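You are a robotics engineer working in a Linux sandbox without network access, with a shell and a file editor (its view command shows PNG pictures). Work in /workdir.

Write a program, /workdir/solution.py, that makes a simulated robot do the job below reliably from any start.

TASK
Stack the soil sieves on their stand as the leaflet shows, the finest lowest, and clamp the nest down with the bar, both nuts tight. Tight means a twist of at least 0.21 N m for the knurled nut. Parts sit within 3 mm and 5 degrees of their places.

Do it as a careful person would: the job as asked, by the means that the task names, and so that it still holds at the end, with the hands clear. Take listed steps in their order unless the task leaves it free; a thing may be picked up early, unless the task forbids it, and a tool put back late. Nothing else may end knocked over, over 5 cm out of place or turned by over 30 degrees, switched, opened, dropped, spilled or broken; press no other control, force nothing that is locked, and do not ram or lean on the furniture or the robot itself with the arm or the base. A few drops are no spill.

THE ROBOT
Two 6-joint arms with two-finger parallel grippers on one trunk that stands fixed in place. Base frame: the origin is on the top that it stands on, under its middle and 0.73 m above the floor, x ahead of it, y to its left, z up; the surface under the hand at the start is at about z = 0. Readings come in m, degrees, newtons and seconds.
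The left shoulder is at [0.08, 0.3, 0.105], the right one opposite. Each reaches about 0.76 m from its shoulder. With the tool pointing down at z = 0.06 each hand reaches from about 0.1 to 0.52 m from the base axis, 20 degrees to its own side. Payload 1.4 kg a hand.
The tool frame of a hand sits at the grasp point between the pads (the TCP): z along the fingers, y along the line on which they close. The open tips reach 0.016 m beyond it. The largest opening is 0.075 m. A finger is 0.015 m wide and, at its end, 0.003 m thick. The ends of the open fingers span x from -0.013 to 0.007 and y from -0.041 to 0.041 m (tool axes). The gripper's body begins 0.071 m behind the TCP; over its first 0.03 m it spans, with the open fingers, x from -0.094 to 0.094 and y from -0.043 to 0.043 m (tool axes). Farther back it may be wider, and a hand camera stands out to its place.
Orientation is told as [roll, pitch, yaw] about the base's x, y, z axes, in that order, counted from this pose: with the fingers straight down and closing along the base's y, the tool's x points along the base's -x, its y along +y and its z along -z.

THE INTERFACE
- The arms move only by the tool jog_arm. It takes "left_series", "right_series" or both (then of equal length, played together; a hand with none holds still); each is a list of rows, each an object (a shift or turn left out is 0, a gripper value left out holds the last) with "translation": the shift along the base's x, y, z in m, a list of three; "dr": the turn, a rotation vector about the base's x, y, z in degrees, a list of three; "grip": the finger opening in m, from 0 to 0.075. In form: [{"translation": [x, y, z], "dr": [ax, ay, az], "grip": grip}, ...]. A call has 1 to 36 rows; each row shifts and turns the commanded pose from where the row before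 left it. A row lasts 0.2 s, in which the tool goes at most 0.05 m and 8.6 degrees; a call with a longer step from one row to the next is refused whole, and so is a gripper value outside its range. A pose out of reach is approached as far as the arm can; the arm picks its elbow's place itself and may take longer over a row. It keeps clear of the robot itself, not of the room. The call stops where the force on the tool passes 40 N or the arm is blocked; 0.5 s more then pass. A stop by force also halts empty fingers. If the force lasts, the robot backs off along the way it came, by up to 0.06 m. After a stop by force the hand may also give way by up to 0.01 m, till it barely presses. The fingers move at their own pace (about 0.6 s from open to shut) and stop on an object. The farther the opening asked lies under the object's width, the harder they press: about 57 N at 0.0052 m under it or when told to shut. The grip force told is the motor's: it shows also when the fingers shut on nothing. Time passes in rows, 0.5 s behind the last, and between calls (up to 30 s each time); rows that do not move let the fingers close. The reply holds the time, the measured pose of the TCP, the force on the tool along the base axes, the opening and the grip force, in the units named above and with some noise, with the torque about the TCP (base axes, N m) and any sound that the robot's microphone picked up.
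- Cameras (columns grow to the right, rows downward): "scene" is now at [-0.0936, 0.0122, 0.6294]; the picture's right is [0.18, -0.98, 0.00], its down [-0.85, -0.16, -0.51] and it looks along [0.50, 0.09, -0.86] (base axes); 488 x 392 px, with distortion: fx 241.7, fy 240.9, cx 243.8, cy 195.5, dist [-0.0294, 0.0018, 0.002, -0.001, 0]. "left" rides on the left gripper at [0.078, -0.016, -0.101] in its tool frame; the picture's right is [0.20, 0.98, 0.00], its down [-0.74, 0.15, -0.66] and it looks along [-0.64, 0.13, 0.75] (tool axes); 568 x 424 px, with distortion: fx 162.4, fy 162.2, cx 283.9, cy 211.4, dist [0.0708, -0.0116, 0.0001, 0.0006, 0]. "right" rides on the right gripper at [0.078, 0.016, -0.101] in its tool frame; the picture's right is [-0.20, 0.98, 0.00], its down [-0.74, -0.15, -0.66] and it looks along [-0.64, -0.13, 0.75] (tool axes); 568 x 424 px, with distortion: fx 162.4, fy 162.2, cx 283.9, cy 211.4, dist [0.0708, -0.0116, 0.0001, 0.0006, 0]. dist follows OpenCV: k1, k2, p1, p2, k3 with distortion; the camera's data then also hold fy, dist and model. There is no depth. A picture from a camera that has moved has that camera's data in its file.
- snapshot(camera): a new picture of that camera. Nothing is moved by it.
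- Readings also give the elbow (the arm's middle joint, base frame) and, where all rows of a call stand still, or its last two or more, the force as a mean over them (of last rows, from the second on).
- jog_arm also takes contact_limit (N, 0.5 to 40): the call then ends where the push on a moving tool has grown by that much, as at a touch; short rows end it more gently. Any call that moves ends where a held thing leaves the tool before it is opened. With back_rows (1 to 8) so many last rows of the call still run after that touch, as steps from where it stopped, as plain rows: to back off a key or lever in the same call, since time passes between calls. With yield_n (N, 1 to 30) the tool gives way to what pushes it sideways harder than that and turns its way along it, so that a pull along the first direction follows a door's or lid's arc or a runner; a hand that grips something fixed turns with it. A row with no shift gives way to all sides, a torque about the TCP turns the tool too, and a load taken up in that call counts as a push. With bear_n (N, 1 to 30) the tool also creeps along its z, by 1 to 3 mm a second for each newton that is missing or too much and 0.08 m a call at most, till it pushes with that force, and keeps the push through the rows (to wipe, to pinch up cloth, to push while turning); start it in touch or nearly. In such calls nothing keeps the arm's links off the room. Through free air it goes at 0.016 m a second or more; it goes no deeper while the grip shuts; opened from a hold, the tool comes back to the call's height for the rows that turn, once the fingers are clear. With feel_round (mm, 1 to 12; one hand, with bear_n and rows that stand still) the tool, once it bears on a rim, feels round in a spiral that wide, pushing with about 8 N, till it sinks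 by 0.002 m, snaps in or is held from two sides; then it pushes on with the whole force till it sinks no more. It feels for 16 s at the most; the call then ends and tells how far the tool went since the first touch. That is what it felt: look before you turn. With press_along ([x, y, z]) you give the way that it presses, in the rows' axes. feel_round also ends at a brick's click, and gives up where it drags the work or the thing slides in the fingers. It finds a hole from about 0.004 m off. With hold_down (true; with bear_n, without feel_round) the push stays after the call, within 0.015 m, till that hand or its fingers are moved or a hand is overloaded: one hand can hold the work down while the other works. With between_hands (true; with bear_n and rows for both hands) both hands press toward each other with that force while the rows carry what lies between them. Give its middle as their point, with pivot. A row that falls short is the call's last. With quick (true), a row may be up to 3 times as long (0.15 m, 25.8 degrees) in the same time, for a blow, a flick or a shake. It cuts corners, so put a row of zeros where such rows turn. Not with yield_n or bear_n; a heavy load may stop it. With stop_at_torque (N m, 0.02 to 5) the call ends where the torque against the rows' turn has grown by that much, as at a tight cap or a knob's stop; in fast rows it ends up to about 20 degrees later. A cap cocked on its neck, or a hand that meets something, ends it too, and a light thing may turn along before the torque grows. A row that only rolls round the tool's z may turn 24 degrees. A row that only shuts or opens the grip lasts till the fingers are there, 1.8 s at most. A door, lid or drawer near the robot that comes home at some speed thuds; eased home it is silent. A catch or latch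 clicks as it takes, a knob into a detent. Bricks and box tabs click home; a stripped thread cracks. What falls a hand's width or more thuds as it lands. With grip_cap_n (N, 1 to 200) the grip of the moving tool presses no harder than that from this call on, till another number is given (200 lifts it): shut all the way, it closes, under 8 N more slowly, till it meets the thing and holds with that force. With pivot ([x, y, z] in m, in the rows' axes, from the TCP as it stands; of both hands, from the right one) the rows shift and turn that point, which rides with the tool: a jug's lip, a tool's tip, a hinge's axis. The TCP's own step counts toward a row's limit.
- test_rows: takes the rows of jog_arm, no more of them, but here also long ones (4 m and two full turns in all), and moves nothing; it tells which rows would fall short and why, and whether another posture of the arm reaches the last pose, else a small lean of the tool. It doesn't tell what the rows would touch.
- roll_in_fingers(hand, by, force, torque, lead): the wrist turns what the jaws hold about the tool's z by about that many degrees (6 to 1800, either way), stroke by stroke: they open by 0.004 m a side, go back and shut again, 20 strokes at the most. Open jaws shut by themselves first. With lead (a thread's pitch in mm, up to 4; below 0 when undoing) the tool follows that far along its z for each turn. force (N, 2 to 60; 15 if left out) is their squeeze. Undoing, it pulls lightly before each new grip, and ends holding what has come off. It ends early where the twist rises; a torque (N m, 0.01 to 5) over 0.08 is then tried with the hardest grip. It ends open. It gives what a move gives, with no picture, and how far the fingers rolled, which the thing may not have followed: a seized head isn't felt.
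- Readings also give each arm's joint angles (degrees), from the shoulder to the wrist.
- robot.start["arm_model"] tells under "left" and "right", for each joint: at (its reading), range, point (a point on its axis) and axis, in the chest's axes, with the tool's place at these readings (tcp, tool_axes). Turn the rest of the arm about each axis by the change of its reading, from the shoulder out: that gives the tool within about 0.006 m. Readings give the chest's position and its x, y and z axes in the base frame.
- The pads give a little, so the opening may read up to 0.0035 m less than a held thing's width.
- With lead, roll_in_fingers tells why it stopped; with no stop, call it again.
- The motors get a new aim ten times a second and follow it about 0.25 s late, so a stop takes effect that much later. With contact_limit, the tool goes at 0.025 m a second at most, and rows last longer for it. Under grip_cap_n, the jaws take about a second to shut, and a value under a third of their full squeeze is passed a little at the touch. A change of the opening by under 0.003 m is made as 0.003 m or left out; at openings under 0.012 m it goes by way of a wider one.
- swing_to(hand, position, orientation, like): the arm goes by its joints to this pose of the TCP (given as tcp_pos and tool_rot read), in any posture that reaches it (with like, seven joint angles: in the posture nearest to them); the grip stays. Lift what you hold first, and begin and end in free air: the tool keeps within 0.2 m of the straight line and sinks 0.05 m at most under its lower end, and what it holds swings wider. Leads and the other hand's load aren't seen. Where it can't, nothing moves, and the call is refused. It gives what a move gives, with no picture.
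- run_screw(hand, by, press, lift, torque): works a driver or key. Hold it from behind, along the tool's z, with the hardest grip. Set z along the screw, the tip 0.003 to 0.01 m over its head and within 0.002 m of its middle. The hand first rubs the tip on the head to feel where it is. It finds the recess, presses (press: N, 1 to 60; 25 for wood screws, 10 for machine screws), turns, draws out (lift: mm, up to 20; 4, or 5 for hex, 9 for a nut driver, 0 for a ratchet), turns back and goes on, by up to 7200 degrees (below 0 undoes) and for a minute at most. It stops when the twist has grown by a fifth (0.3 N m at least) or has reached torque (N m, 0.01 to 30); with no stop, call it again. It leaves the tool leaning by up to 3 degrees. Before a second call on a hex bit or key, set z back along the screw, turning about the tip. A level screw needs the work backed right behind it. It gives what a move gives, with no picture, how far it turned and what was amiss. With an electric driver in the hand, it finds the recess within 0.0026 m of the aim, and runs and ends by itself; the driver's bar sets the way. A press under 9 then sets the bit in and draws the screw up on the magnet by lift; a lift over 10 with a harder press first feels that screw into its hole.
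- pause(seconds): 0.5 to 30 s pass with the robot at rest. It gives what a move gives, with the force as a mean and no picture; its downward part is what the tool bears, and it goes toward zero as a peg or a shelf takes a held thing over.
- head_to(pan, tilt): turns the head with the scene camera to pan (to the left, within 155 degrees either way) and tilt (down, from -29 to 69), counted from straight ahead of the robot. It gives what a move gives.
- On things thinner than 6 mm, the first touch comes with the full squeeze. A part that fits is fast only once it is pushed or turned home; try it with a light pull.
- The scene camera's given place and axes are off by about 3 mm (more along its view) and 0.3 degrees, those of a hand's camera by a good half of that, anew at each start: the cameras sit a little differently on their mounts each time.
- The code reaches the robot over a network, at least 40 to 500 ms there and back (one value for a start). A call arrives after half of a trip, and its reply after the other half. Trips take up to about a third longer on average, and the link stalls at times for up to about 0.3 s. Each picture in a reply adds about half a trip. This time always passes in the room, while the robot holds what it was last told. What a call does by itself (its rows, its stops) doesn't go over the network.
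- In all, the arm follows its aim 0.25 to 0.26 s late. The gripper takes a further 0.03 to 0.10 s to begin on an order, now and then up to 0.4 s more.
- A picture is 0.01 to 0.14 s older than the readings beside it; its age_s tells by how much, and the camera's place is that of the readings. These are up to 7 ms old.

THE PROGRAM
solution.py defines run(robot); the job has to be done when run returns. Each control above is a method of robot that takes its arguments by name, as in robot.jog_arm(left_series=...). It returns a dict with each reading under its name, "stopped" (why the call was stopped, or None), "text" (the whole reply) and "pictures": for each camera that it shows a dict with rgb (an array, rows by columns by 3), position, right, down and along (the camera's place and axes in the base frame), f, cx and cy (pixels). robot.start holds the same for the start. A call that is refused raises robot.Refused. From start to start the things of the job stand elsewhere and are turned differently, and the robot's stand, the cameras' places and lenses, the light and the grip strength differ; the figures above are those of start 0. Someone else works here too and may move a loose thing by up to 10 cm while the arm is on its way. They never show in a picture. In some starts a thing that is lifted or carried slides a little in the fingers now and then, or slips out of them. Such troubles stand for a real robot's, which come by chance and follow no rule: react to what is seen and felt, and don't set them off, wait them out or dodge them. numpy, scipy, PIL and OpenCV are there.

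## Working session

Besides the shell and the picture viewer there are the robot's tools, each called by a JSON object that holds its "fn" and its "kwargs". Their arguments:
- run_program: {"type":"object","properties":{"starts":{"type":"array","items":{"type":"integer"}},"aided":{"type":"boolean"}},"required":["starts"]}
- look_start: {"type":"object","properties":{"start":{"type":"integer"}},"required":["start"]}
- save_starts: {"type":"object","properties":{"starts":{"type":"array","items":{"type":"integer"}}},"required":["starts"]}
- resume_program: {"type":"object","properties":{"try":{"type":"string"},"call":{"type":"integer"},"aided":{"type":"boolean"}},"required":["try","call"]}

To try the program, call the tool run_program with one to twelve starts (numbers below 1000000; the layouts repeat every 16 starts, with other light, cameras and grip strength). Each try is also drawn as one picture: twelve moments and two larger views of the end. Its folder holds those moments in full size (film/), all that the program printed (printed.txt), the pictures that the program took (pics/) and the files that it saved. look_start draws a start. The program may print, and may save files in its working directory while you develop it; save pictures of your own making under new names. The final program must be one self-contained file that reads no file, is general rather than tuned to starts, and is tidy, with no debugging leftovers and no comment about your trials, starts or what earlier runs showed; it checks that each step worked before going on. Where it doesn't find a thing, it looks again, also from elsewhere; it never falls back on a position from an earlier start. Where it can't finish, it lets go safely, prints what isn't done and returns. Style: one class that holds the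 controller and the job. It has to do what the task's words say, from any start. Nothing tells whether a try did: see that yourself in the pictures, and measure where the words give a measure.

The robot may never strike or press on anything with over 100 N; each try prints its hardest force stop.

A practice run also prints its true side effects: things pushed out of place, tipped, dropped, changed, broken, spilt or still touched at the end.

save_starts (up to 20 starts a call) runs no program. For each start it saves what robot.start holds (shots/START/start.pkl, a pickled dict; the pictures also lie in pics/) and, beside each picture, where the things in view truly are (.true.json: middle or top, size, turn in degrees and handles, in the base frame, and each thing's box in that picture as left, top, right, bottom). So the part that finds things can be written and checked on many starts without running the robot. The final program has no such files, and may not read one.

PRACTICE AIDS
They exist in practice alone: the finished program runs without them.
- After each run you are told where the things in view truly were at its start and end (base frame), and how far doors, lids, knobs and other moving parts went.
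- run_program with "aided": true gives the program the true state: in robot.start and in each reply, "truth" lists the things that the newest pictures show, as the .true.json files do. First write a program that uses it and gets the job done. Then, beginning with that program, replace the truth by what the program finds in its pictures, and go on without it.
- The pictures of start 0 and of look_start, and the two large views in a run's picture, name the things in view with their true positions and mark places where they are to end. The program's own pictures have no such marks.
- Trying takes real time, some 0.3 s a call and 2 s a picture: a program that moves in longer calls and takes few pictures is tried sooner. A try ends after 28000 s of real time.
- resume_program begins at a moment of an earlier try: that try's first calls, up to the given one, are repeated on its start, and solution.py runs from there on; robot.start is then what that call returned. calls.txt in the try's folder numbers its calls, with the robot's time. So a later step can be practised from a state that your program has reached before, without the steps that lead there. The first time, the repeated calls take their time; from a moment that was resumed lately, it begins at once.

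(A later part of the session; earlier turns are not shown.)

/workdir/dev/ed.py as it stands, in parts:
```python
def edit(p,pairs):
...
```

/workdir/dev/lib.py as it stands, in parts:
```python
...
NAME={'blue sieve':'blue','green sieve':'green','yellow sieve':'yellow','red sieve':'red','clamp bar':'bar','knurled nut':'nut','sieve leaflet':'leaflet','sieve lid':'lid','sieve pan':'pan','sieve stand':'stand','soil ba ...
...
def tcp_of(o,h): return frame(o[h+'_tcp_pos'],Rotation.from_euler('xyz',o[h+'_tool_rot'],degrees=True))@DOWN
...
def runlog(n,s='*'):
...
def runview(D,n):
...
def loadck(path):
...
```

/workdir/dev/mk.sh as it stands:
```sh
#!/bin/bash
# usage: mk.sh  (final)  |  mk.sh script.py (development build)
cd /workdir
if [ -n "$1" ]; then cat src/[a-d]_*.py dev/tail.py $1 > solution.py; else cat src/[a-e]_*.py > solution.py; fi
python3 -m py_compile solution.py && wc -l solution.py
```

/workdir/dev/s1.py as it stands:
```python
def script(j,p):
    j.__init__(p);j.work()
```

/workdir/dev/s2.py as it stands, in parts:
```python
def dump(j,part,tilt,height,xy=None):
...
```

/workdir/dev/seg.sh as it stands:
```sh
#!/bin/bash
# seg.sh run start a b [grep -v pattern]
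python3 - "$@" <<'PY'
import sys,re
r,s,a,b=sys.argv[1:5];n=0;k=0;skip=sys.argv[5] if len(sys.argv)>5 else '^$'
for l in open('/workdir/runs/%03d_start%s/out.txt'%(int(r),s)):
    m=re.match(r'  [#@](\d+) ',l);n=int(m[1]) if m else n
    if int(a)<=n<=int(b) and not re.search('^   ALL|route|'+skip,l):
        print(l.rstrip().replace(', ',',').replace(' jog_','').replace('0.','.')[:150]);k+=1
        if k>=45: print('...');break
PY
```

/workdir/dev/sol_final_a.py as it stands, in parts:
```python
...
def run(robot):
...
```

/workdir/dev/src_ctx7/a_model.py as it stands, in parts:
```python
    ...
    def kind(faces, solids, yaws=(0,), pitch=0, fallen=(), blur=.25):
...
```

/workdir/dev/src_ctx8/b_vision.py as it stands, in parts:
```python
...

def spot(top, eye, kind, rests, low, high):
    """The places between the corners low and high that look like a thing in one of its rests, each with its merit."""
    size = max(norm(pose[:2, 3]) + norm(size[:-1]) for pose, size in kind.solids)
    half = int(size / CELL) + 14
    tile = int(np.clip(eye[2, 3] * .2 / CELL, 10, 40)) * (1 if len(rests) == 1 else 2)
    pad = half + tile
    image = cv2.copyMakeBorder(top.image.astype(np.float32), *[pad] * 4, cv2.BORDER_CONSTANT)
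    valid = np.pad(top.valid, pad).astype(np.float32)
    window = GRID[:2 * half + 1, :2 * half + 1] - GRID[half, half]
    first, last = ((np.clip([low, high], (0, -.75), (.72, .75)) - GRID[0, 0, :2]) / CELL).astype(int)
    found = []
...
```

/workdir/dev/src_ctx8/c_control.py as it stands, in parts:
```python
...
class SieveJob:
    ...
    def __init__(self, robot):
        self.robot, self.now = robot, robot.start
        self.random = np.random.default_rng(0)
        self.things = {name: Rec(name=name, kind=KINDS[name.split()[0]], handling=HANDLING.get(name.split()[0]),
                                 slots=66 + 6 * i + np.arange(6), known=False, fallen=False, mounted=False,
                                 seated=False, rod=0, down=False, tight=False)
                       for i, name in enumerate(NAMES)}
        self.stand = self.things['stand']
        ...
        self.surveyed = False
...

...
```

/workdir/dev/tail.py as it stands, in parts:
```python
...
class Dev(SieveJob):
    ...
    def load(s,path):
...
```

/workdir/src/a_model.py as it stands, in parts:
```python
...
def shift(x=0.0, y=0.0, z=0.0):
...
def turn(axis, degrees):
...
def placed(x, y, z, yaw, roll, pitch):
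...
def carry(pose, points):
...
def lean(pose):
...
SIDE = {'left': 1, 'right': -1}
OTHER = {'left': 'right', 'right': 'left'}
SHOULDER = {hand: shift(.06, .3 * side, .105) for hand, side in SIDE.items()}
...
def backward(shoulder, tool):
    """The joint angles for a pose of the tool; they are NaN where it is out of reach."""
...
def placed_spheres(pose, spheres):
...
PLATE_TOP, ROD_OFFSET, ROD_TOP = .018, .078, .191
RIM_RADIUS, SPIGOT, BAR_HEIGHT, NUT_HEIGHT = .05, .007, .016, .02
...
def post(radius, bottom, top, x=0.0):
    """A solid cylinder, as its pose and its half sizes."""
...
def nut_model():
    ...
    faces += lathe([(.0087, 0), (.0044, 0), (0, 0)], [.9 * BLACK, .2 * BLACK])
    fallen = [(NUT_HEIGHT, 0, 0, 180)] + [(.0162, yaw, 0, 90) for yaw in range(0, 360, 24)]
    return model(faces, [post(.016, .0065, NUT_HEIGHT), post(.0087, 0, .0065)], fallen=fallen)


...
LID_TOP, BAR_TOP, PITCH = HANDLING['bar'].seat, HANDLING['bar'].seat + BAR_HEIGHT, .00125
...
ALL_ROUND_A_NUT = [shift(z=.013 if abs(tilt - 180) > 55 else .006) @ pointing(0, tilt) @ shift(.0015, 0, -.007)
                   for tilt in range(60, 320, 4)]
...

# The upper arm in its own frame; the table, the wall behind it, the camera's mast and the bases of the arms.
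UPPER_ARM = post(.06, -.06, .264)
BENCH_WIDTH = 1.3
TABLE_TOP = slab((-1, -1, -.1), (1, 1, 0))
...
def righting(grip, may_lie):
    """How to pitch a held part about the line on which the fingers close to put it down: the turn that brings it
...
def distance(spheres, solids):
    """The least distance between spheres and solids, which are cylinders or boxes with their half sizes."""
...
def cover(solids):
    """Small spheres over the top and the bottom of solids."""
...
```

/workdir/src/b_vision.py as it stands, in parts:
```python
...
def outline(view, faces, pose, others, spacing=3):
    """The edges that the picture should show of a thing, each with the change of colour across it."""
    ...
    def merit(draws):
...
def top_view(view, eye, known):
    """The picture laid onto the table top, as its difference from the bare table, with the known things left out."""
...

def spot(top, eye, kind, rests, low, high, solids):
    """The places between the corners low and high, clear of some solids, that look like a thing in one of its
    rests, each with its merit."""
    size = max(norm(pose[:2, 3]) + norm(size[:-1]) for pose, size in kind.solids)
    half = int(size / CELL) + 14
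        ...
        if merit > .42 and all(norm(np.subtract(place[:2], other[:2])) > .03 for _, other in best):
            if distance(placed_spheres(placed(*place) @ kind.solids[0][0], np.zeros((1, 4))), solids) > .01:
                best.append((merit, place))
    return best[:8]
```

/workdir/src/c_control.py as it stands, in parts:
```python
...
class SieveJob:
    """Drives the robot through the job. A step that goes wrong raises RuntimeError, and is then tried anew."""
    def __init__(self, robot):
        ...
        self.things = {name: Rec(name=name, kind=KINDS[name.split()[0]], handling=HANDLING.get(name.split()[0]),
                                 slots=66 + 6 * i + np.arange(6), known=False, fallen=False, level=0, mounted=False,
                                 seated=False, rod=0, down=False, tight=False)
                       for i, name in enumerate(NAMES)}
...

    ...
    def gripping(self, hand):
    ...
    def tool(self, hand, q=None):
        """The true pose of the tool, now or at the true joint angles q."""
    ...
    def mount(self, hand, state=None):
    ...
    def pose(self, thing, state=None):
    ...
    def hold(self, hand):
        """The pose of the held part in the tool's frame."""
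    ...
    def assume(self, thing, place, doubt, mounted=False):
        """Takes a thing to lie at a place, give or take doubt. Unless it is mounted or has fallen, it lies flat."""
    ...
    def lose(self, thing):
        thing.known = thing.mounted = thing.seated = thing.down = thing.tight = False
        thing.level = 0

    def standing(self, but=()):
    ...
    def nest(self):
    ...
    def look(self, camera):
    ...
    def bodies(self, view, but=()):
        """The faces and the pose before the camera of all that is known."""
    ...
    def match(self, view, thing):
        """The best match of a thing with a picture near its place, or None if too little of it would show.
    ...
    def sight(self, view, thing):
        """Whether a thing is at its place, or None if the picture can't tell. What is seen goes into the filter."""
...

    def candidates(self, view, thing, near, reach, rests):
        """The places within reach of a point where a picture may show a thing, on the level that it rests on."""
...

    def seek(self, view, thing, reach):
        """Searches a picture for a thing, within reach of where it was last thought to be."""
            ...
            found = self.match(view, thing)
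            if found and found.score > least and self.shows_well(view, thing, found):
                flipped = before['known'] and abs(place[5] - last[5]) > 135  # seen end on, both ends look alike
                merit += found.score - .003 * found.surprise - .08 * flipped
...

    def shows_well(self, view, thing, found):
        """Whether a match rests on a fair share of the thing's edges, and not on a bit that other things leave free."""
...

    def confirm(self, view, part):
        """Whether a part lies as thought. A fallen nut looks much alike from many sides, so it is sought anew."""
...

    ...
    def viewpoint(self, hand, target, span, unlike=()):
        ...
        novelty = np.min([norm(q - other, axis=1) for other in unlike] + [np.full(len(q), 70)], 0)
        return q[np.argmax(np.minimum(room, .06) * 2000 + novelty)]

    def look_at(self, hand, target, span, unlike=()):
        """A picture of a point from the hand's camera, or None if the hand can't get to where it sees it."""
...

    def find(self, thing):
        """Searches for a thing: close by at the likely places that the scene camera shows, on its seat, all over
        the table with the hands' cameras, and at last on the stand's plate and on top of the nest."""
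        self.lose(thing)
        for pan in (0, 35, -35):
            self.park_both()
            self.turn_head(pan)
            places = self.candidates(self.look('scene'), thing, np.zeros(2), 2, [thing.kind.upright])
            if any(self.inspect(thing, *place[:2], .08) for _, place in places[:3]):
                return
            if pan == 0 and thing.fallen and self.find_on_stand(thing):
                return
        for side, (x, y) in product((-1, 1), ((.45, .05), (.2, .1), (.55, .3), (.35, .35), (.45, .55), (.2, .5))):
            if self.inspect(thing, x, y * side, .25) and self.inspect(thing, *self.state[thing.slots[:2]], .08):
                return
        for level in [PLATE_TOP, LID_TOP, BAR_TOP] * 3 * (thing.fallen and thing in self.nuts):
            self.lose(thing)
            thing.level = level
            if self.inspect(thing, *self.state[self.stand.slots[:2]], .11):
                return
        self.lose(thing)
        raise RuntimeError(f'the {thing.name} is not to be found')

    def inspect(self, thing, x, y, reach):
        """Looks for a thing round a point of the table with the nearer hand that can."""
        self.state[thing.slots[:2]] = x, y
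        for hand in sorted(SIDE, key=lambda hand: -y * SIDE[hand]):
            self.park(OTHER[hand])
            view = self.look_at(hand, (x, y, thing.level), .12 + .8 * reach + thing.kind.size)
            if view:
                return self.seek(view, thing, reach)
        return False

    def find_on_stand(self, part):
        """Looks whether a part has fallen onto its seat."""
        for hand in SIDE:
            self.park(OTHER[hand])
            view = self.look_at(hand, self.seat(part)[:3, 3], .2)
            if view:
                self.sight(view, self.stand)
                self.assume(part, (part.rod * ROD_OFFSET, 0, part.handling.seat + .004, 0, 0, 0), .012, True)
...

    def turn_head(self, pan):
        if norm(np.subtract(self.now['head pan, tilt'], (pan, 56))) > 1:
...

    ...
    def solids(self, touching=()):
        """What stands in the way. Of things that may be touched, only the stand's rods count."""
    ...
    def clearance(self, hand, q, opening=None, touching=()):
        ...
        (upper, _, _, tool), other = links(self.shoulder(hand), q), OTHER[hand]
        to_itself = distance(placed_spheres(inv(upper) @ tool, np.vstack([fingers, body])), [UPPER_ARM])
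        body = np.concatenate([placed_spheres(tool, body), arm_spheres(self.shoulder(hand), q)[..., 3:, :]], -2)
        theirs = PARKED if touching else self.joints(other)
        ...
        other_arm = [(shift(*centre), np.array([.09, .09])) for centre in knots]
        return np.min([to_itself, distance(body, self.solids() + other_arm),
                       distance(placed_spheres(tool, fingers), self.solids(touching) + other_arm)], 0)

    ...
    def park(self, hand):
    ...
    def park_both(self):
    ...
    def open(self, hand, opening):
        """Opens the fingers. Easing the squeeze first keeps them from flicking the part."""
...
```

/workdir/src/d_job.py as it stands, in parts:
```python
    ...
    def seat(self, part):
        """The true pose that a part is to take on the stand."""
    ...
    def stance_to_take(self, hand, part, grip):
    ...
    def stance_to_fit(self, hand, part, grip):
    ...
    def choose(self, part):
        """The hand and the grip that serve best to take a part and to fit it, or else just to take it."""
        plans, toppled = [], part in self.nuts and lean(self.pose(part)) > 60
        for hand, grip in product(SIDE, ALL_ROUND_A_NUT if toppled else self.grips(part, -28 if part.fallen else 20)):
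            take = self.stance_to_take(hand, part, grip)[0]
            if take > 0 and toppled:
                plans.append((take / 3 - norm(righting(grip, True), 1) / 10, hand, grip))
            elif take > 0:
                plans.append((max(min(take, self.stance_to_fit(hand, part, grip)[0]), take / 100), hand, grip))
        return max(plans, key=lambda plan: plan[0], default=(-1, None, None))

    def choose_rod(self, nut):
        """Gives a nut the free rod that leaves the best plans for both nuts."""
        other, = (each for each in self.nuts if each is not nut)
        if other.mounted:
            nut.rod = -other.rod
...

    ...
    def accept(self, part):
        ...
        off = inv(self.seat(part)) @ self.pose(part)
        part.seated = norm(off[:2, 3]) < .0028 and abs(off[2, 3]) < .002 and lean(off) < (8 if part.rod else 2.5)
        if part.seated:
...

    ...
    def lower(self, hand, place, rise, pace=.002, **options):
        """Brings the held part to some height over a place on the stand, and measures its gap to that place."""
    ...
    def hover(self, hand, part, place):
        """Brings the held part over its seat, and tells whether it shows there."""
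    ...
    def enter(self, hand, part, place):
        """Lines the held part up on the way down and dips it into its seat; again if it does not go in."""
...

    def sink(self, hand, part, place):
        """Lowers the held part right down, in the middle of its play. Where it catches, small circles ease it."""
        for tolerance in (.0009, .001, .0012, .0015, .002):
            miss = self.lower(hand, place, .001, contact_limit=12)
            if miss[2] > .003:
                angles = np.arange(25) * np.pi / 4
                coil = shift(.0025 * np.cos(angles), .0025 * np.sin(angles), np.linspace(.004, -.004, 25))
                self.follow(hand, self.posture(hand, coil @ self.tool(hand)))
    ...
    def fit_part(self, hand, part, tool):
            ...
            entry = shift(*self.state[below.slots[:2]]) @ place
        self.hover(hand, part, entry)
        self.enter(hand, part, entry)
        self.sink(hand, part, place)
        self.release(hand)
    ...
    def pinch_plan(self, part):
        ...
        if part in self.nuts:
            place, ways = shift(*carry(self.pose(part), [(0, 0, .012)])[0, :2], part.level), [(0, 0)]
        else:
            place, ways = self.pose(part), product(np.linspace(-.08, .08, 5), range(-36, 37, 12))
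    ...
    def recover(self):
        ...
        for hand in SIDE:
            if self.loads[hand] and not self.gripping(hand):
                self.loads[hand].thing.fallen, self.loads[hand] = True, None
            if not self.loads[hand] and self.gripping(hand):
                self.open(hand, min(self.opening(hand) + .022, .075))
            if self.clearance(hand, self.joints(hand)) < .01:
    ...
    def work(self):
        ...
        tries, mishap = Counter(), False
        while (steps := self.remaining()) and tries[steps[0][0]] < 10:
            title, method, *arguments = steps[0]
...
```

```bash
cd /workdir; cat > dev/cen7.py <<'EOF'
# cen7.py run... : sink misses and the shift at release, along (out, side) of the grip
exec(open('/workdir/dev/lib.py').read())
import re
R=[]
for r in sys.argv[1:]:
  for d in sorted(glob.glob('/workdir/runs/%03d_start*'%int(r))):
    L=pickle.load(open(d+'/log.pkl','rb'))['log']
    n=0;yaw=0;M=[];hold=None
    for l in open(d+'/out.txt'):
        if m:=re.match(r'  [#@](\d+) ',l): n=int(m[1])
        if m:=re.match(r'  @\d+ \w sight stand True.*, (\S+)\]$',l.rstrip()): yaw=float(m[1])
        if m:=re.match(r'  @\d+ (\w) watch .* True .*\[([^\]]*)\] lean',l): hand={'l':'left','r':'right'}[m[1]];hold=np.array(m[2].split(),float)
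        if m:=re.match(r'   MISS at (\d+): \[([^\]]*)\]',l): M.append((int(m[1]),np.array(m[2].split(),float),n))
        if 'MARK' in l: M=[]
        if (m:=re.match(r'   SEAT (\w+) \[([^\]]*)\] (\S+)',l)) and M:
            b=turn(Z,yaw)[:2,:2]@np.array(m[2].split(),float)[:2];k=M[-1][2]
            T=tcp_of(L[k-1][2],hand);y=T[:2,1]/norm(T[:2,1]);f=np.array([y[1],-y[0]]);f*=np.sign(f@T[:2,2])
            if abs(hold[1])>20: y=y*np.sign(hold[1])
            jogs=[tcp_of(e[2],hand)[:3,3]*1e3 for e in L[k-1:n] if e[0]=='jog_arm']
            R.append(dict(run=d[14:],part=m[1],hand=hand,M=M,seen=b,axes=np.array([f,y]),n=n,ease=jogs[1]-jogs[0],open=jogs[2]-jogs[1]));M=[]
pickle.dump(R,open('/tmp/cen7.pkl','wb'))
EOF
OMP_NUM_THREADS=1 python3 dev/cen7.py 32 33 35 38 39; cat > dev/t3.py <<'EOF'
import pickle,numpy as np,collections
from numpy.linalg import norm
np.set_printoptions(precision=2,suppress=True,linewidth=170)
R=[r for r in pickle.load(open('/tmp/cen7.pkl','rb')) if norm(r['seen'])<8]
f=lambda a:'%s±%s'%(np.mean(a,0),np.std(a,0))
for name,P in (('pan',['pan']),('sieve',['blue','green','yellow','red']),('lid',['lid']),('bar',['bar'])):
    S=[r for r in R if r['part'] in P];print('==',name,len(S),collections.Counter(sum(m[0]==1 for m in r['M']) for r in S))
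    first=np.array([[m[1][:3] for m in r['M'] if m[0]==1][0] for r in S]);dip=np.array([[m[1][:3] for m in r['M'] if m[0]!=1][-1] for r in S])
    print(' dip',f(dip),' first sink',f(first))
    for lo,hi in((-9,0),(0,.7),(.7,1.4),(1.4,9)):
        Q=[r for r in S if lo<=r['M'][-1][1][2]<hi]
        if Q: print('  z %.1f..%.1f n=%d'%(lo,hi,len(Q)),'shift(fwd,to centre)',f([r['axes']@(r['seen']-r['M'][-1][1][:2]) for r in Q]),'arm at ease',f([norm(r['ease'][:2]) for r in Q])[:4],'open',f([norm(r['open'][:2]) for r in Q])[:4])
    for k in range(1,6):
        Q=[r for r in S if sum(m[0]==1 for m in r['M'])==k]
        if Q: print('  loops',k,len(Q),'|seen| %.2f max %.1f'%(np.mean([norm(r['seen']) for r in Q]),max(norm(r['seen']) for r in Q)),'arm moves %.2f'%np.mean([norm((r['ease']+r['open'])[:2]) for r in Q]))
EOF
python3 dev/t3.py
```

```text
== pan 58 Counter({1: 40, 2: 13, 3: 5})
 dip [-0.1  -0.22  4.65]±[0.6  0.61 0.92]  first sink [0.09 0.13 1.27]±[0.53 0.52 0.7 ]
  z 0.0..0.7 n=14 shift(fwd,to centre) [-0.44 -0.65]±[0.79 0.79] arm at ease 0.58 open 0.62
  z 0.7..1.4 n=26 shift(fwd,to centre) [ 0.05 -0.49]±[0.75 0.83] arm at ease 0.53 open 0.77
  z 1.4..9.0 n=18 shift(fwd,to centre) [-0.05 -0.7 ]±[0.48 0.74] arm at ease 0.58 open 1.03
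  loops 1 40 |seen| 1.00 max 1.9 arm moves 1.17
  loops 2 13 |seen| 1.03 max 2.1 arm moves 0.97
  loops 3 5 |seen| 0.98 max 1.6 arm moves 0.98
== sieve 215 Counter({1: 161, 2: 36, 3: 12, 4: 5, 5: 1})
 dip [-0.08  0.05  3.04]±[0.55 0.5  0.85]  first sink [ 0.14 -0.04  1.07]±[0.53 0.54 0.57]
  z -9.0..0.0 n=3 shift(fwd,to centre) [ 0.28 -0.15]±[0.45 0.63] arm at ease 0.46 open 0.58
  z 0.0..0.7 n=48 shift(fwd,to centre) [ 0.37 -0.11]±[0.5  0.55] arm at ease 0.65 open 0.66
  z 0.7..1.4 n=107 shift(fwd,to centre) [ 0.42 -0.17]±[0.58 0.59] arm at ease 0.55 open 0.69
  z 1.4..9.0 n=57 shift(fwd,to centre) [ 0.48 -0.08]±[0.73 0.63] arm at ease 0.63 open 0.66
  loops 1 161 |seen| 0.90 max 2.5 arm moves 0.94
  loops 2 36 |seen| 1.13 max 1.9 arm moves 0.97
  loops 3 12 |seen| 0.96 max 1.5 arm moves 0.62
  loops 4 5 |seen| 0.87 max 1.7 arm moves 0.68
  loops 5 1 |seen| 0.63 max 0.6 arm moves 1.32
== lid 51 Counter({1: 37, 2: 8, 3: 4, 5: 2})
 dip [-0.14 -0.09  2.83]±[0.54 0.54 0.73]  first sink [0.22 0.04 1.14]±[0.71 0.46 0.56]
  z 0.0..0.7 n=7 shift(fwd,to centre) [ 0.64 -0.01]±[0.66 0.71] arm at ease 0.45 open 0.43
  z 0.7..1.4 n=30 shift(fwd,to centre) [ 0.52 -0.25]±[0.64 0.49] arm at ease 0.53 open 0.54
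  z 1.4..9.0 n=14 shift(fwd,to centre) [ 0.39 -0.32]±[0.42 1.29] arm at ease 0.49 open 0.87
  loops 1 37 |seen| 1.08 max 2.3 arm moves 0.73
  loops 2 8 |seen| 1.05 max 1.9 arm moves 0.63
  loops 3 4 |seen| 0.87 max 1.4 arm moves 0.83
  loops 5 2 |seen| 2.70 max 3.9 arm moves 0.98
== bar 49 Counter({1: 20, 2: 16, 3: 10, 4: 3})
 dip [-0.26  0.31 22.58]±[0.49 0.51 0.8 ]  first sink [-0.15  0.22  3.81]±[0.64 0.75 3.83]
  z -9.0..0.0 n=3 shift(fwd,to centre) [-0.32 -0.28]±[0.75 0.05] arm at ease 0.28 open 2.53
  z 0.0..0.7 n=15 shift(fwd,to centre) [-0.14  0.06]±[0.64 0.85] arm at ease 0.50 open 2.16
  z 0.7..1.4 n=27 shift(fwd,to centre) [-0.27 -0.08]±[0.73 0.56] arm at ease 0.41 open 1.93
  z 1.4..9.0 n=4 shift(fwd,to centre) [-0.27  0.08]±[0.48 0.58] arm at ease 0.44 open 2.30
  loops 1 20 |seen| 0.90 max 1.8 arm moves 2.55
  loops 2 16 |seen| 0.93 max 1.6 arm moves 1.79
  loops 3 10 |seen| 1.04 max 2.1 arm moves 1.95
  loops 4 3 |seen| 0.82 max 1.3 arm moves 2.38
```

```bash
cd /workdir; cat > dev/cen8.py <<'EOF'
# cen8.py run... : can the parts lower in the nest be measured anew in the picture after a release?
exec(open('/workdir/dev/lib.py').read())
import re
R=[]
for r in sys.argv[1:]:
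  for d in sorted(glob.glob('/workdir/runs/%03d_start*'%int(r))):
    D=runlog(int(r),d.split('start')[1]);L=D.log
    def tr(name,b):
        v=[t['centre'] for e in L[:b] for t in e[2].get('truth',[]) if NAME.get(t['name'])==name];return np.array(v[-1])[:2]*1e3
    for m in re.finditer(r'== MARK (next fit the (?:green|yellow|red|lid|bar)|next put on nut 1) (\d+) real',open(d+'/out.txt').read()):
        n=int(m[2]);j=loadck(d+'/ck_%d.pkl'%n)
        if L[n][0]!='snapshot': continue
        v=runview(D,n)
        if v.camera=='scene': continue
        v.q=backward(SHOULDER[v.camera],v.pose@inv(j.mounts[v.camera]))
        parts=[p for p in j.stack if p.seated];Rz=j.pose(j.stand)[:2,:2]
        for p in parts[:-1]: j.covariance[p.slots[:2],p.slots[:2]]+=.0012**2
        for k,p in enumerate(parts[::-1]):
            if k==0: continue
            old=Rz@j.state[p.slots[:2]]*1e3;ok=j.sight(v,p);new=Rz@j.state[p.slots[:2]]*1e3
            R.append((d[14:],n,p.name,k,ok,old,new,tr(p.name,n+1)-tr('stand',n+1),np.sqrt(np.diag(j.covariance)[p.slots[:2]])*1e3))
pickle.dump(R,open('/tmp/cen8_%s.pkl'%sys.argv[1],'wb'))
EOF
export OMP_NUM_THREADS=1; (python3 dev/cen8.py 38 &) ; python3 dev/cen8.py 39 35; sleep 20; cat > dev/t3.py <<'EOF'
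import pickle,numpy as np,collections,glob
from numpy.linalg import norm
np.set_printoptions(precision=2,suppress=True,linewidth=170)
R=sum((pickle.load(open(f,'rb')) for f in glob.glob('/tmp/cen8_*.pkl')),[])
f=lambda a:'%s±%s'%(np.mean(a,0),np.std(a,0))
for k in range(1,7):
    S=[r for r in R if r[3]==k];Q=[r for r in S if r[4]]
    print(k,collections.Counter(r[4] for r in S),Q and ('old',f([r[7]-r[5] for r in Q]),'new',f([r[7]-r[6] for r in Q]),'sd',np.mean([r[8] for r in Q],0)))
for r in R:
    if norm(r[7])>2.5 or norm(r[6])>2.5: print(*r[:8])
EOF
python3 dev/t3.py
```

```text
1 Counter({True: 143, False: 27}) ('old', '[0.32 0.04]±[0.64 0.75]', 'new', '[ 0.25 -0.01]±[0.61 0.65]', 'sd', array([0.51, 0.47]))
2 Counter({True: 110, False: 24, None: 4}) ('old', '[0.43 0.06]±[0.66 0.81]', 'new', '[0.32 0.08]±[0.59 0.65]', 'sd', array([0.53, 0.49]))
3 Counter({True: 80, False: 20, None: 7}) ('old', '[0.45 0.  ]±[0.62 0.76]', 'new', '[0.4  0.07]±[0.62 0.76]', 'sd', array([0.57, 0.55]))
4 Counter({True: 43, None: 22, False: 14}) ('old', '[ 0.4  -0.01]±[0.69 0.76]', 'new', '[0.29 0.04]±[0.71 0.62]', 'sd', array([0.61, 0.58]))
5 Counter({None: 25, True: 16, False: 10}) ('old', '[0.7  0.14]±[0.76 1.03]', 'new', '[ 0.63 -0.  ]±[1.04 1.06]', 'sd', array([0.71, 0.63]))
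6 Counter({None: 22, True: 3}) ('old', '[ 0.64 -0.59]±[0.34 0.68]', 'new', '[ 0.89 -0.92]±[1.45 0.29]', 'sd', array([0.87, 0.7 ]))
039_start100 271 red 1 True [0.2  1.15] [0.   0.38] [ 3. -1.]
039_start100 271 yellow 2 True [ 0.23 -0.22] [ 0.87 -0.43] [ 3. -2.]
039_start100 320 lid 1 True [0.09 0.22] [-0.14 -1.18] [ 2. -2.]
039_start100 320 red 2 True [0.2  1.15] [ 1.88 -0.53] [ 3. -1.]
039_start100 320 yellow 3 True [ 0.23 -0.22] [ 1.86 -1.42] [ 3. -2.]
039_start105 197 blue 4 True [1.53 0.15] [ 2.5  -0.27] [1. 0.]
039_start106 114 blue 1 True [ 0.92 -0.85] [ 2.13 -1.42] [ 2. -1.]
039_start109 182 pan 5 True [-1.69  0.52] [-2.46  1.11] [0. 0.]
035_start52 376 red 1 True [ 0.11 -0.29] [1.27 0.55] [3. 3.]
035_start52 376 yellow 2 True [ 1.07 -0.18] [1.32 1.24] [4. 3.]
035_start52 376 green 3 True [ 1.56 -0.27] [ 0.45 -0.17] [3. 2.]
035_start52 452 yellow 3 True [ 1.07 -0.18] [0.88 0.56] [2. 2.]
035_start52 452 green 4 True [ 1.56 -0.26] [1.35 0.94] [3. 2.]
035_start56 264 green 3 False [ 1.3  -0.85] [ 1.3  -0.85] [ 2. -2.]
035_start56 264 blue 4 False [ 1.21 -0.53] [ 1.21 -0.53] [ 2. -3.]
035_start56 318 green 4 True [ 1.29 -0.85] [ 2.05 -1.52] [ 2. -2.]
035_start56 318 blue 5 True [ 1.21 -0.53] [ 0.93 -0.09] [ 2. -3.]
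038_start48 480 lid 1 True [-1.    0.17] [-1.47 -0.25] [-2. -2.]
038_start49 166 green 1 True [ 1.7  -0.22] [ 1.42 -0.22] [3. 0.]
038_start49 192 green 2 True [ 1.7  -0.22] [2.69 0.17] [3. 0.]
038_start49 218 green 3 True [ 1.7  -0.22] [1.64 0.06] [3. 0.]
038_start49 274 green 4 None [ 1.7  -0.22] [ 1.7  -0.22] [3. 0.]
038_start50 189 yellow 1 True [ 1.79 -1.  ] [ 2.08 -0.96] [ 2. -2.]
038_start50 294 yellow 3 True [ 1.79 -1.  ] [ 2.25 -1.18] [ 1. -1.]
038_start52 263 yellow 3 True [ 1.22 -1.26] [ 0.33 -2.07] [ 2. -2.]
038_start56 199 blue 3 True [ 0.66 -1.05] [ 0.66 -4.19] [ 1. -1.]
038_start56 245 green 3 True [ 1.75 -1.32] [ 1.04 -1.33] [ 2. -2.]
038_start56 278 green 4 True [ 1.75 -1.32] [ 1.26 -1.41] [ 2. -2.]
038_start57 214 red 1 True [ 1.98 -0.54] [ 1.4  -0.87] [3. 0.]
038_start57 240 red 2 True [ 1.98 -0.54] [ 0.74 -0.19] [3. 0.]
```

```bash
cd /workdir; cat > dev/t2.py <<'EOF'
exec(open('/workdir/dev/lib.py').read())
for d in sorted(glob.glob('/workdir/runs/039_start*')):
  L=pickle.load(open(d+'/log.pkl','rb'))['log'];last={}
  for i,e in enumerate(L):
    for t in e[2].get('truth',[]):
        if t['name'] in('sieve leaflet','soil bag packet','sieve stand'):
            c=np.array(t['centre']);k=t['name']
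            if k in last and norm(c-last[k][1])>.0025: print(d[-8:],k,last[k][0],i,last[k][1],c,t['yaw'])
            last[k]=i,c
EOF
OMP_NUM_THREADS=1 python3 dev/t2.py
```

```text
start106 sieve leaflet 219 220 [0.612 0.011 0.133] [0.637 0.008 0.133] -95.0
```

```bash
cd /workdir; dev/seg.sh 39 106 208 226 "sight (leaflet|packet)" | cut -c1-150; grep -n "leaflet" runs/039_start106/out.txt | sed -n '1,60p' | awk 'NR%4==1' | cut -c1-130 | head -12
```

```text
  @208 l sight bar True sc .97 ev 121 su .8 d [-1.7  .1 -.7  .2 -.1  .1] [.527,.4466,.0,155.0928]
  #209 l 3 t409.4 [.5222,.4426,.042] F [4.7,2.6,-.5] T [.0,.06,.03] w .0644 .1
  #210 l 2 t41.6 [.525,.4444,.0458] F [-2.7,-.6,-1.4] T [.03,-.02,.02] w .0644 .0
  #211 l 2 t411.9 [.5238,.4442,.045] F [2.1,2.1,1.0] T [.02,.01,.04] w .0644 .1
  @212 l sight bar True sc .97 ev 130 su 1.1 d [ .5  .5 -.7  .1  .1 -. ] [.527,.4467,.0,155.1281]
  #213 l 10 t415.4 [.5237,.4437,.0214] F [.6,1.1,.5] T [-.06,.09,-.06] w .0644 .1   {'contact_limit': 20}
  @214 l sight bar True sc .93 ev 171 su .2 d [-.1 -.3  .2  .1 -.  -.1] [.527,.4468,.0,155.1241]
  #215 l 2 t417.4 [.5233,.4445,.02] F [.1,-.1,1.8] T [-.01,.04,-.01] w .0644 .0
  #216 l 2 t418.6 [.5231,.4442,.019] F [-2.5,-1.3,-.1] T [-.01,.06,-.02] w .0644 .1
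  #217 l 1 t419.9 [.5242,.444,.0187] F [-6.1,-1.9,.1] T [.02,-.17,-.02] w .0378 52.4   {'grip_cap_n': 200}
  #218 l 7 t422.1 [.5212,.4427,.0524] F [.4,.4,-4.6] T [-.02,-.04,-.02] w .0378 53.0
  @219 l watch bar True sc .83 ev 138 su 1.0 d [-.6 -.7 -.7  .1 -.  -.2] [ 5.6 -.1 19. ] lean 1.3
DROP bar row 19 of 24
  #220 l 22 t429.8 [.3664,.033,.2242] F [-4.3,3.4,-5.3] T [-.06,.01,-.07] w .0495 .0
   dropped near [.3673 .0322 .2271]
  #221 l 1 t431.1 [.3672,.0333,.2237] F [-1.8,1.9,-1.7] T [.0,.01,.0] w .0 4.7
Could not fit the bar yet: the left arm was stopped: the held thing left the tool.
== MARK failed 222 real 722 [([.358,.014,.096],0)]
  @223 s sight stand True sc .76 ev 266 su .5 d [-.2 -.3  .2  .1 -.2  .1] [.3603,.0155,.0,161.8975]
  @223 s sight nut 1 True sc .94 ev 22 su .0 d [-.  .  .  .  . -.] [.1403,-.0762,.0,.0]
  #224 l 13 t436.1 [.283,.2972,.4466] F [.5,-1.6,1.3] T [-.06,.04,.03] w .0 41.3
  @225 s sight stand True sc .75 ev 321 su .5 d [-.2 -.3  .2  .1 -.2  .1] [.3603,.0155,.0,161.9]
  @225 s sight nut 1 True sc .95 ev 22 su .0 d [-.  .  .  .  . -.] [.1403,-.0763,.0,.0]
7:  @4 s sight leaflet True sc 0.89 ev 129 su 1.1 d [ 0.  -1.2 -1.8  0.6 -0.5 -0.7] [0.5209, 0.0116, 0.0, 0.7051]
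78:  @21 r sight leaflet True sc 0.97 ev 143 su 5.7 d [ 2.   3.1  1.7 -0.3  0.7 -0.7] [0.5199, 0.0104, 0.0, 0.9727]
555:  seek @295 leaflet False []
```

```bash
cd /workdir; rm -rf dev/src_ctx9; cp -r src dev/src_ctx9; cat dev/ed.py; cat > /tmp/e1.py <<'EOF'
import sys; sys.path.insert(0,'/workdir/dev')
from ed import edit
edit('/workdir/src/a_model.py',[
("""    fallen = [(NUT_HEIGHT, 0, 0, 180)] + [(.0162, yaw, 0, 90) for yaw in range(0, 360, 24)]
""","""    fallen = [(NUT_HEIGHT, 0, 0, 180)]
    fallen += [(height, yaw, 0, pitch) for height, pitch in ((.0162, 90), (.0055, 39)) for yaw in range(0, 360, 24)]
"""),
("""# The upper arm in its own frame; the table, the wall behind it, the camera's mast and the bases of the arms.
UPPER_ARM = post(.06, -.06, .264)
""","""# The room round the upper arm, in its own frame, that the robot keeps free of the fingers and of the rest of the hand.
NO_FINGERS, NO_HAND = post(.06, -.06, .264), post(.037, -.035, .264)

# The table, the wall behind it, the camera's mast and the bases of the arms.
"""),
])
edit('/workdir/src/b_vision.py',[
('''def spot(top, eye, kind, rests, low, high, solids):
    """The places between the corners low and high, clear of some solids, that look like a thing in one of its
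    rests, each with its merit."""
''','''def spot(top, eye, kind, rests, low, high):
    """The places between the corners low and high that look like a thing in one of its rests, each with its merit."""
'''),
("""            if distance(placed_spheres(placed(*place) @ kind.solids[0][0], np.zeros((1, 4))), solids) > .01:
                best.append((merit, place))
    return best[:8]""","""            best.append((merit, place))
    return best"""),
])
edit('/workdir/src/c_control.py',[
("known=False, fallen=False, level=0, mounted=False,\n                                 seated=False, rod=0,","known=False, fallen=False, mounted=False,\n                                 seated=False, rod=0,"),
("""        thing.known = thing.mounted = thing.seated = thing.down = thing.tight = False
        thing.level = 0
""","""        \"\"\"Forgets a thing, all but the point over which it was last.\"\"\"
        self.state[thing.slots[:2]] = self.pose(thing)[:2, 3]
        thing.known = thing.mounted = thing.seated = thing.down = thing.tight = False
"""),
(("    def candidates(self, view, thing, near, reach, rests):","    def seek(self, view, thing, reach):"),
'''    def may_rest(self, thing, pose, level=0):
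        """Whether a thing at a pose would be clear of the others and, if over the table, have something under it."""
        x, y, z = (pose @ thing.kind.solids[0][0])[:3, 3]
        others = self.solids([thing, self.stand, *self.nest() * (thing is self.stand)])
        borne = level == 0 or distance(np.array([[x, y, level - .004, 0]]), self.solids([thing])) < .002
        return borne and (thing is self.stand or distance(np.array([[x, y, z, 0]]), others) > .008)

    def candidates(self, view, thing, near, reach, rests):
        """The places within reach of a point where a picture may show a thing. A fallen nut may also have come to
        lie on the stand's plate or on top of the nest."""
        found, middle, structure = [], self.state[self.stand.slots[:2]], [self.stand, *self.nest()]
        for level in (0, PLATE_TOP, LID_TOP, BAR_TOP) if thing.fallen and thing in self.nuts else (0,):
            bounds = np.array([near - reach, near + reach])
            low, high = np.clip(bounds, middle - .11, middle + .11) if level else bounds
            if (low < high).all():
                eye = shift(z=-level) @ self.eye(view)
                top = top_view(view, eye, self.bodies(view, [thing] + structure * (thing is self.stand or level > 0)))
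                places = [(merit, [x, y, z + level, *angles]) for rest in rests
                          for merit, (x, y, z, *angles) in spot(top, eye, thing.kind, rest, low, high)
                          if view.camera == 'scene' or norm((x, y) - eye[:2, 3]) < .4]
                places = [each for each in places if self.may_rest(thing, placed(*each[1]), level)]
                found += sorted(places, reverse=True)[:8 if level or len(rests) == 1 else 20]
        return sorted(found, reverse=True)

'''),
("""            if found and found.score > least and self.shows_well(view, thing, found):
""","""            if found and found.score > least and self.credible(view, thing, found):
"""),
(('    def shows_well(self, view, thing, found):','    def confirm(self, view, part):'),
'''    def credible(self, view, thing, found):
        """Whether a match rests on a fair share of the thing's edges, and is not one of another thing."""
        whole = outline(view, thing.kind.faces, found.pose, ())
        shown = whole is not None and found.evidence > .45 * whole.weight.sum()
        return shown and self.may_rest(thing, self.eye(view) @ found.pose)

'''),
("""        return q[np.argmax(np.minimum(room, .06) * 2000 + novelty)]
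""","""        sightlines = np.linspace(target, (self.tool(hand, q) @ self.mount(hand))[:, :3, 3], 16)[1:, :, None]
        blocked = (distance(np.insert(sightlines, 3, .01, -1), self.solids([self.stand])) < 0).sum(0)
        return q[np.argmax(np.where(room < .025, -999, np.minimum(room, .06) * 2000 + novelty - 20 * blocked))]
"""),
(("    def find(self, thing):","    def turn_head(self, pan):"),
'''    def find(self, thing):
        """Searches for a thing with the hands' cameras: at the likely places that the scene camera shows, where it
        was last, on its seat, round the stand, and all over the table."""
        self.lose(thing)
        last, middle = self.state[thing.slots[:2]], self.state[self.stand.slots[:2]]
        for pan in (0, 35, -35):
            self.park_both()
            self.turn_head(pan)
            places = self.candidates(self.look('scene'), thing, np.zeros(2), 2, [thing.kind.upright])
            if any(self.inspect(thing, place[:3], .08) for _, place in places[:3]):
                return
            if pan == 0 and self.surveyed and (self.inspect(thing, (*last, 0), .18) or self.find_on_seat(thing)):
                return
        places = [(*(middle + way), .12) for way in product((.08, -.08), repeat=2) if self.stand.known]
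        places += [(x, y * side, .25) for side in (-1, 1)
                   for x, y in ((.45, .05), (.2, .1), (.55, .3), (.35, .35), (.45, .55), (.2, .5))]
        places += [(*middle, .11, LID_TOP)] * 2 * (thing in self.nuts)
        if not any(self.inspect(thing, (x, y, sum(level)), reach) for x, y, reach, *level in places):
            raise RuntimeError(f'the {thing.name} is not to be found')

    def inspect(self, thing, point, reach):
        """Looks for a thing round a point, with the nearer hand that can."""
        self.state[thing.slots[:2]] = point[:2]
        for hand in sorted(SIDE, key=lambda hand: -point[1] * SIDE[hand]):
            self.park(OTHER[hand])
            if view := self.look_at(hand, point, .12 + .8 * reach + thing.kind.size):
                return self.seek(view, thing, reach) and self.second_look(view, thing)
        return False

    def find_on_seat(self, part):
        """Looks whether a part has fallen onto its seat."""
        for hand in SIDE if part.fallen else ():
            self.park(OTHER[hand])
            if view := self.look_at(hand, self.seat(part)[:3, 3], .2):
                self.sight(view, self.stand)
                self.assume(part, (part.rod * ROD_OFFSET, 0, part.handling.seat + .003, 0, 0, 0),
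                            min(.012, .2 * part.kind.size), True)
                if self.sight(view, part) and self.second_look(view, part):
                    return True
                self.lose(part)
        return False

    def second_look(self, first, thing):
        """Whether a thing that one picture has shown is also seen from close by and from another side."""
        centre = (self.pose(thing) @ thing.kind.solids[0][0])[:3, 3]
        view = self.look_at(first.camera, centre, .14 + 1.5 * thing.kind.size, [first.q])
        if view and not (self.sight(view, thing) if thing.mounted else self.seek(view, thing, .04)):
            self.lose(thing)
        return thing.known

'''),
("""        to_itself = distance(placed_spheres(inv(upper) @ tool, np.vstack([fingers, body])), [UPPER_ARM])
""","""        to_itself = [distance(placed_spheres(inv(upper) @ tool, spheres), [zone])
                     for spheres, zone in ((fingers, NO_FINGERS), (body, NO_HAND))]
"""),
("np.min([to_itself, distance(body,","np.min([*to_itself, distance(body,"),
])
edit('/workdir/src/d_job.py',[
(("        plans, toppled = [], part in self.nuts and lean(self.pose(part)) > 60","    def choose_rod(self, nut):"),
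'''        plans, toppled = [], part in self.nuts and lean(self.pose(part)) > 60
        for grips in [ALL_ROUND_A_NUT] if toppled else [self.grips(part), self.grips(part, -28)][part.fallen:]:
            for hand, grip in product(SIDE, grips):
                take = self.stance_to_take(hand, part, grip)[0]
                if take > 0 and toppled:
                    plans.append((take / 3 - norm(righting(grip, True), 1) / 10, hand, grip))
                elif take > 0:
                    plans.append((max(min(take, self.stance_to_fit(hand, part, grip)[0]), take / 100), hand, grip))
            if plans:
                return max(plans, key=lambda plan: plan[0])
        return -1, None, None

'''),
(('    def sink(self, hand, part, place):','                angles = np.arange(25)'),
'''    def sink(self, hand, part, place):
        """Lowers the held part to just over its seat, in the middle of its play; in touch, it would drag the parts
        below along. Where it catches, small circles ease it."""
        for rise, tolerance in zip(np.linspace(.0018, .003, 5), (.0009, .001, .0012, .0015, .002)):
            miss = self.lower(hand, place, rise, contact_limit=12)
            if miss[2] > rise + .002:
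'''),
("""        self.hover(hand, part, entry)
        self.enter(hand, part, entry)
""","""        if part.name != 'bar':  # a part creeps away from the hand as it is let go
            place = shift(*-.0012 * (inv(self.seat(part)) @ tool)[:2, 2]) @ place
        self.hover(hand, part, entry)
        self.enter(hand, part, entry)
"""),
("norm(off[:2, 3]) < .0028","norm(off[:2, 3]) < .0025"),
("""            place, ways = shift(*carry(self.pose(part), [(0, 0, .012)])[0, :2], part.level), [(0, 0)]
""","""            body = carry(self.pose(part), cover(part.kind.solids)[:, :3])
            place, ways = shift(*body[:, :2].mean(0), body[:, 2].min()), [(0, 0)]
"""),
("""            if self.loads[hand] and not self.gripping(hand):
                self.loads[hand].thing.fallen, self.loads[hand] = True, None
""","""            if self.loads[hand] and not self.gripping(hand):
                part, self.loads[hand] = self.loads[hand].thing, None
                part.fallen, self.state[part.slots[:2]] = True, self.tool(hand)[:2, 3]
"""),
("tries[steps[0][0]] < 10","tries[steps[0][0]] < 12"),
])
EOF
python3 /tmp/e1.py && dev/mk.sh dev/s1.py; awk 'length>120{print FILENAME": "FNR}' src/*.py; grep -n "level" src/*.py | grep -v '"""' | cut -c1-110
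```

```text
def edit(p,pairs):
    p='/workdir/'+p;s=open(p).read()
    for a,b in pairs:
        if isinstance(a,tuple):
            i=s.index(a[0]);k=s.index(a[1],i) if a[1] else len(s);s=s[:i]+b+s[k:]
        else:
            assert s.count(a)==1,(s.count(a),a);s=s.replace(a,b)
    open(p,'w').write(s)
src/a_model.py:289:HANDLING = {name: Rec(aside=.0488, height=.031, opening=.026, width=.003, seat=PLATE_TOP + 
src/a_model.py:290:            for name, level in zip(SIEVES, (.023, .051, .079, .107))}
src/b_vision.py:62:            level = (way[:, :2] ** 2).sum(1)
src/b_vision.py:72:                    root = np.sqrt(along ** 2 - level * (off @ off - a[0] ** 2))
src/b_vision.py:73:                    for side, depth in enumerate([(-along - root) / level, (root - along) /
src/b_vision.py:261:    level = sum(correlate(image[..., channel], mask) ** 2 for channel in range(3)) / (mask
src/b_vision.py:262:    variance = np.maximum(there - level, 0) + .02 * energy.sum() + 1e-6
src/c_control.py:24:                                 slots=66 + 6 * i + np.arange(6), known=False, fallen=Fals
src/c_control.py:106:        thing.level = 0
src/c_control.py:206:        down, structure = shift(z=-thing.level), [self.stand, *self.nest()]
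src/c_control.py:207:        eye, ignored = down @ self.eye(view), [thing] + structure * (thing is self.stand 
src/c_control.py:211:        found = [(merit, [x, y, z + thing.level, *angles]) for rest in rests
src/c_control.py:312:        for level in [PLATE_TOP, LID_TOP, BAR_TOP] * 3 * (thing.fallen and thing in self.
src/c_control.py:314:            thing.level = level
src/c_control.py:325:            view = self.look_at(hand, (x, y, thing.level), .12 + .8 * reach + thing.kind.
src/d_job.py:17:        if part.name != 'bar' and 8 < lean(place) < 172:  # the fingers come straight down, so
src/d_job.py:325:            place, ways = shift(*carry(self.pose(part), [(0, 0, .012)])[0, :2], part.level), Traceback (most recent call last):
  File "/tmp/e1.py", line 3, in <module>
    edit('/workdir/src/a_model.py',[
    ~~~~^^^^^^^^^^^^^^^^^^^^^^^^^^^^
    ("""    fallen = [(NUT_HEIGHT, 0, 0, 180)] + [(.0162, yaw, 0, 90) for yaw in range(0, 360, 24)]
    ^^^^^^^^^^^^^^^^^^^^^^^^^^^^^^^^^^^^^^^^^^^^^^^^^^^^^^^^^^^^^^^^^^^^^^^^^^^^^^^^^^^^^^^^^^^^^^^
    ...<9 lines>...
    """),
    ^^^^^
    ])
    ^^
  File "/workdir/dev/ed.py", line 2, in edit
    p='/workdir/'+p;s=open(p).read()
                      ~~~~^^^
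FileNotFoundError: [Errno 2] No such file or directory: '/workdir//workdir/src/a_model.py'
```

```bash
cd /workdir; python3 - <<'EOF'
s=open('/tmp/e1.py').read().replace("'/workdir/src/","'src/")
a=s.index("        places = [(*(middle + way), .12)");b=s.index("            raise RuntimeError(f'the {thing.name} is not to be found')")
s=s[:a]+'''        areas = [((*(middle + way), 0), .12) for way in product((.08, -.08), repeat=2) if self.stand.known]
        areas += [((x, y * side, 0), .25) for side in (-1, 1)
                  for x, y in ((.45, .05), (.2, .1), (.55, .3), (.35, .35), (.45, .55), (.2, .5))]
        areas += [((*middle, LID_TOP), .11)] * 2 * (thing.fallen and thing in self.nuts)
        if not any(self.inspect(thing, *area) for area in areas):
'''+s[b:]
s=s.replace('''        others = self.solids([thing, self.stand, *self.nest() * (thing is self.stand)])
        borne = level == 0 or distance(np.array([[x, y, level - .004, 0]]), self.solids([thing])) < .002
        return borne and (thing is self.stand or distance(np.array([[x, y, z, 0]]), others) > .008)
''','''        clear = thing is self.stand or distance(np.array([[x, y, z, 0]]), self.solids([thing, self.stand])) > .008
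        return clear and (level == 0 or distance(np.array([[x, y, level - .004, 0]]), self.solids([thing])) < .002)
''')
open('/tmp/e1.py','w').write(s)
EOF
python3 /tmp/e1.py && dev/mk.sh dev/s1.py; awk 'length>120{print FILENAME": "FNR}' src/*.py; grep -n "\.level\|UPPER_ARM\|shows_well\|find_on_stand" src/*.py dev/tail.py dev/lib.py; cat dev/det.py
```

```text
1744 solution.py
from lib import *
from collections import defaultdict
acc=defaultdict(list)
def sv(st):
    v=view_of(st['pictures']['scene']);eye=v.pose;o=st.get('last',st)
    for h in SIDE:
        q=backward(h,tcp_of(o,h))
        L=links(h,q);S=np.vstack([placed_spheres(a,b) for a,b in zip(L,[*ARM_SPHERES,np.vstack(hand_spheres(h,.075))])])
        for c in S:
            p=carry(inv(eye),c[None,:3]);uv=project(v,p)[0];cv2.circle(v.hidden,tuple(uv.astype(int).tolist()),int(v.lens[0,0]*c[3]/p[0,2]*1.15+6),1,-1)
    for pose,size in ROOM[2:]:
        hide(v,carry(inv(eye)@pose,list(product(*[(-a,min(a,.0) if a>.3 else a) for a in size[[0,-2,-1]]]))))
    return v
cases=[(s,loadlog(f'006_start{s}')[119][2]) for s in(2,9,13)]+[(s,start(s)) for s in (0,4,7,8,12,17,19,21,30,31)]
for s,st in cases:
    v=sv(st);eye=v.pose;TR=truth(s);known=[];print('--',s)
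    for n in ('leaflet','stand','packet','lid',*SIEVES,'pan','nut','bar'):
        t=time.time();top=top_view(v,eye,known);k=KINDS[n]
        c=spot(top,eye,k,(.02,-.69),(.72,.67));out=[];bar=0
        for m,x,y,yaw in c:
            d=min([norm(W[:2,3]-[x,y]) for a,W in TR if a==n],default=9)
            G=inv(eye)@shift(x,y)@turn(Z,yaw)@k.rest
            A=np.kron(np.eye(2),inv(eye)[:3,:3]);f=fit(v,k.faces,G,A@np.diag([.005**2,.005**2,.002**2,.005**2,.005**2,.1**2])@A.T,known)
            out.append('%s%.2f/%.2f,%d (%d)'%('*' if d<.02 else ' ',m,f.score if f else -1,f.evidence if f else 0,d*1000))
        print('%8s'%n,' '.join(out),'%.1fs'%(time.time()-t))
        known+=[(k.faces,inv(eye)@W@k.rest) for a,W in TR if a==n]
```

```bash
cd /workdir; cat > dev/t.py <<'EOF'
# first scene picture of each try: what does seek find, and how far off?
exec(open('/workdir/dev/lib.py').read())
for s in sys.argv[1:]:
    D=runlog(39,s);n=next(i for i,e in enumerate(D.log) if e[0]=='snapshot')
    class R: Refused=KeyError
    r=R();r.start=D.log[0][2];j=SieveJob(r);v=runview(D,n);j.now=v.o['last']
    T=[(NAME[t['name']],t['centre']) for t in v.o['truth']];out=[]
    for t in j.things.values():
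        ok=j.seek(v,t,2);c=(j.pose(t)@t.kind.solids[0][0])[:2,3]
        out.append('%s:%s'%(t.name[:3],'%d'%(1e3*min([norm(c-np.array(p[:2])) for k,p in T if k==t.name.split()[0]]+[.999])) if ok else '--'))
    was=[l.split()[2][:3] for l in open('/workdir/runs/039_start%s/out.txt'%s) if l.startswith('  seek @%d '%n) and 'False' in l]
    print(s,' '.join(out),'| missed before:',was,flush=True)
EOF
export OMP_NUM_THREADS=1; (python3 dev/t.py 100 101 102 103 104 105 > /tmp/a.txt 2>&1 &); python3 dev/t.py 106 107 108 109 110 111 > /tmp/b.txt 2>&1; sleep 8; cat /tmp/a.txt /tmp/b.txt
```

```text
100 lea:999 sta:6 pac:999 lid:7 blu:8 gre:5 yel:7 red:7 pan:9 nut:6 nut:6 bar:10 | missed before: []
101 lea:999 sta:5 pac:999 lid:6 blu:7 gre:1 yel:7 red:2 pan:4 nut:1 nut:5 bar:8 | missed before: []
102 lea:999 sta:3 pac:999 lid:2 blu:2 gre:2 yel:2 red:2 pan:1 nut:2 nut:2 bar:2 | missed before: []
103 lea:999 sta:3 pac:999 lid:3 blu:4 gre:3 yel:4 red:3 pan:5 nut:5 nut:8 bar:5 | missed before: []
104 lea:999 sta:4 pac:999 lid:3 blu:3 gre:4 yel:4 red:5 pan:5 nut:6 nut:6 bar:5 | missed before: []
105 lea:999 sta:3 pac:999 lid:2 blu:2 gre:6 yel:3 red:3 pan:5 nut:5 nut:6 bar:4 | missed before: []
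106 lea:999 sta:3 pac:999 lid:2 blu:3 gre:3 yel:3 red:3 pan:4 nut:2 nut:4 bar:4 | missed before: []
107 lea:999 sta:2 pac:999 lid:1 blu:2 gre:4 yel:2 red:2 pan:4 nut:4 nut:3 bar:1 | missed before: []
108 lea:999 sta:6 pac:999 lid:6 blu:7 gre:5 yel:7 red:4 pan:6 nut:4 nut:7 bar:6 | missed before: []
109 lea:999 sta:8 pac:999 lid:7 blu:7 gre:9 yel:8 red:8 pan:10 nut:11 nut:10 bar:9 | missed before: []
110 lea:999 sta:3 pac:-- lid:2 blu:2 gre:6 yel:3 red:3 pan:6 nut:4 nut:7 bar:4 | missed before: ['pac']
111 lea:999 sta:6 pac:999 lid:4 blu:6 gre:7 yel:6 red:4 pan:5 nut:5 nut:6 bar:7 | missed before: []
```

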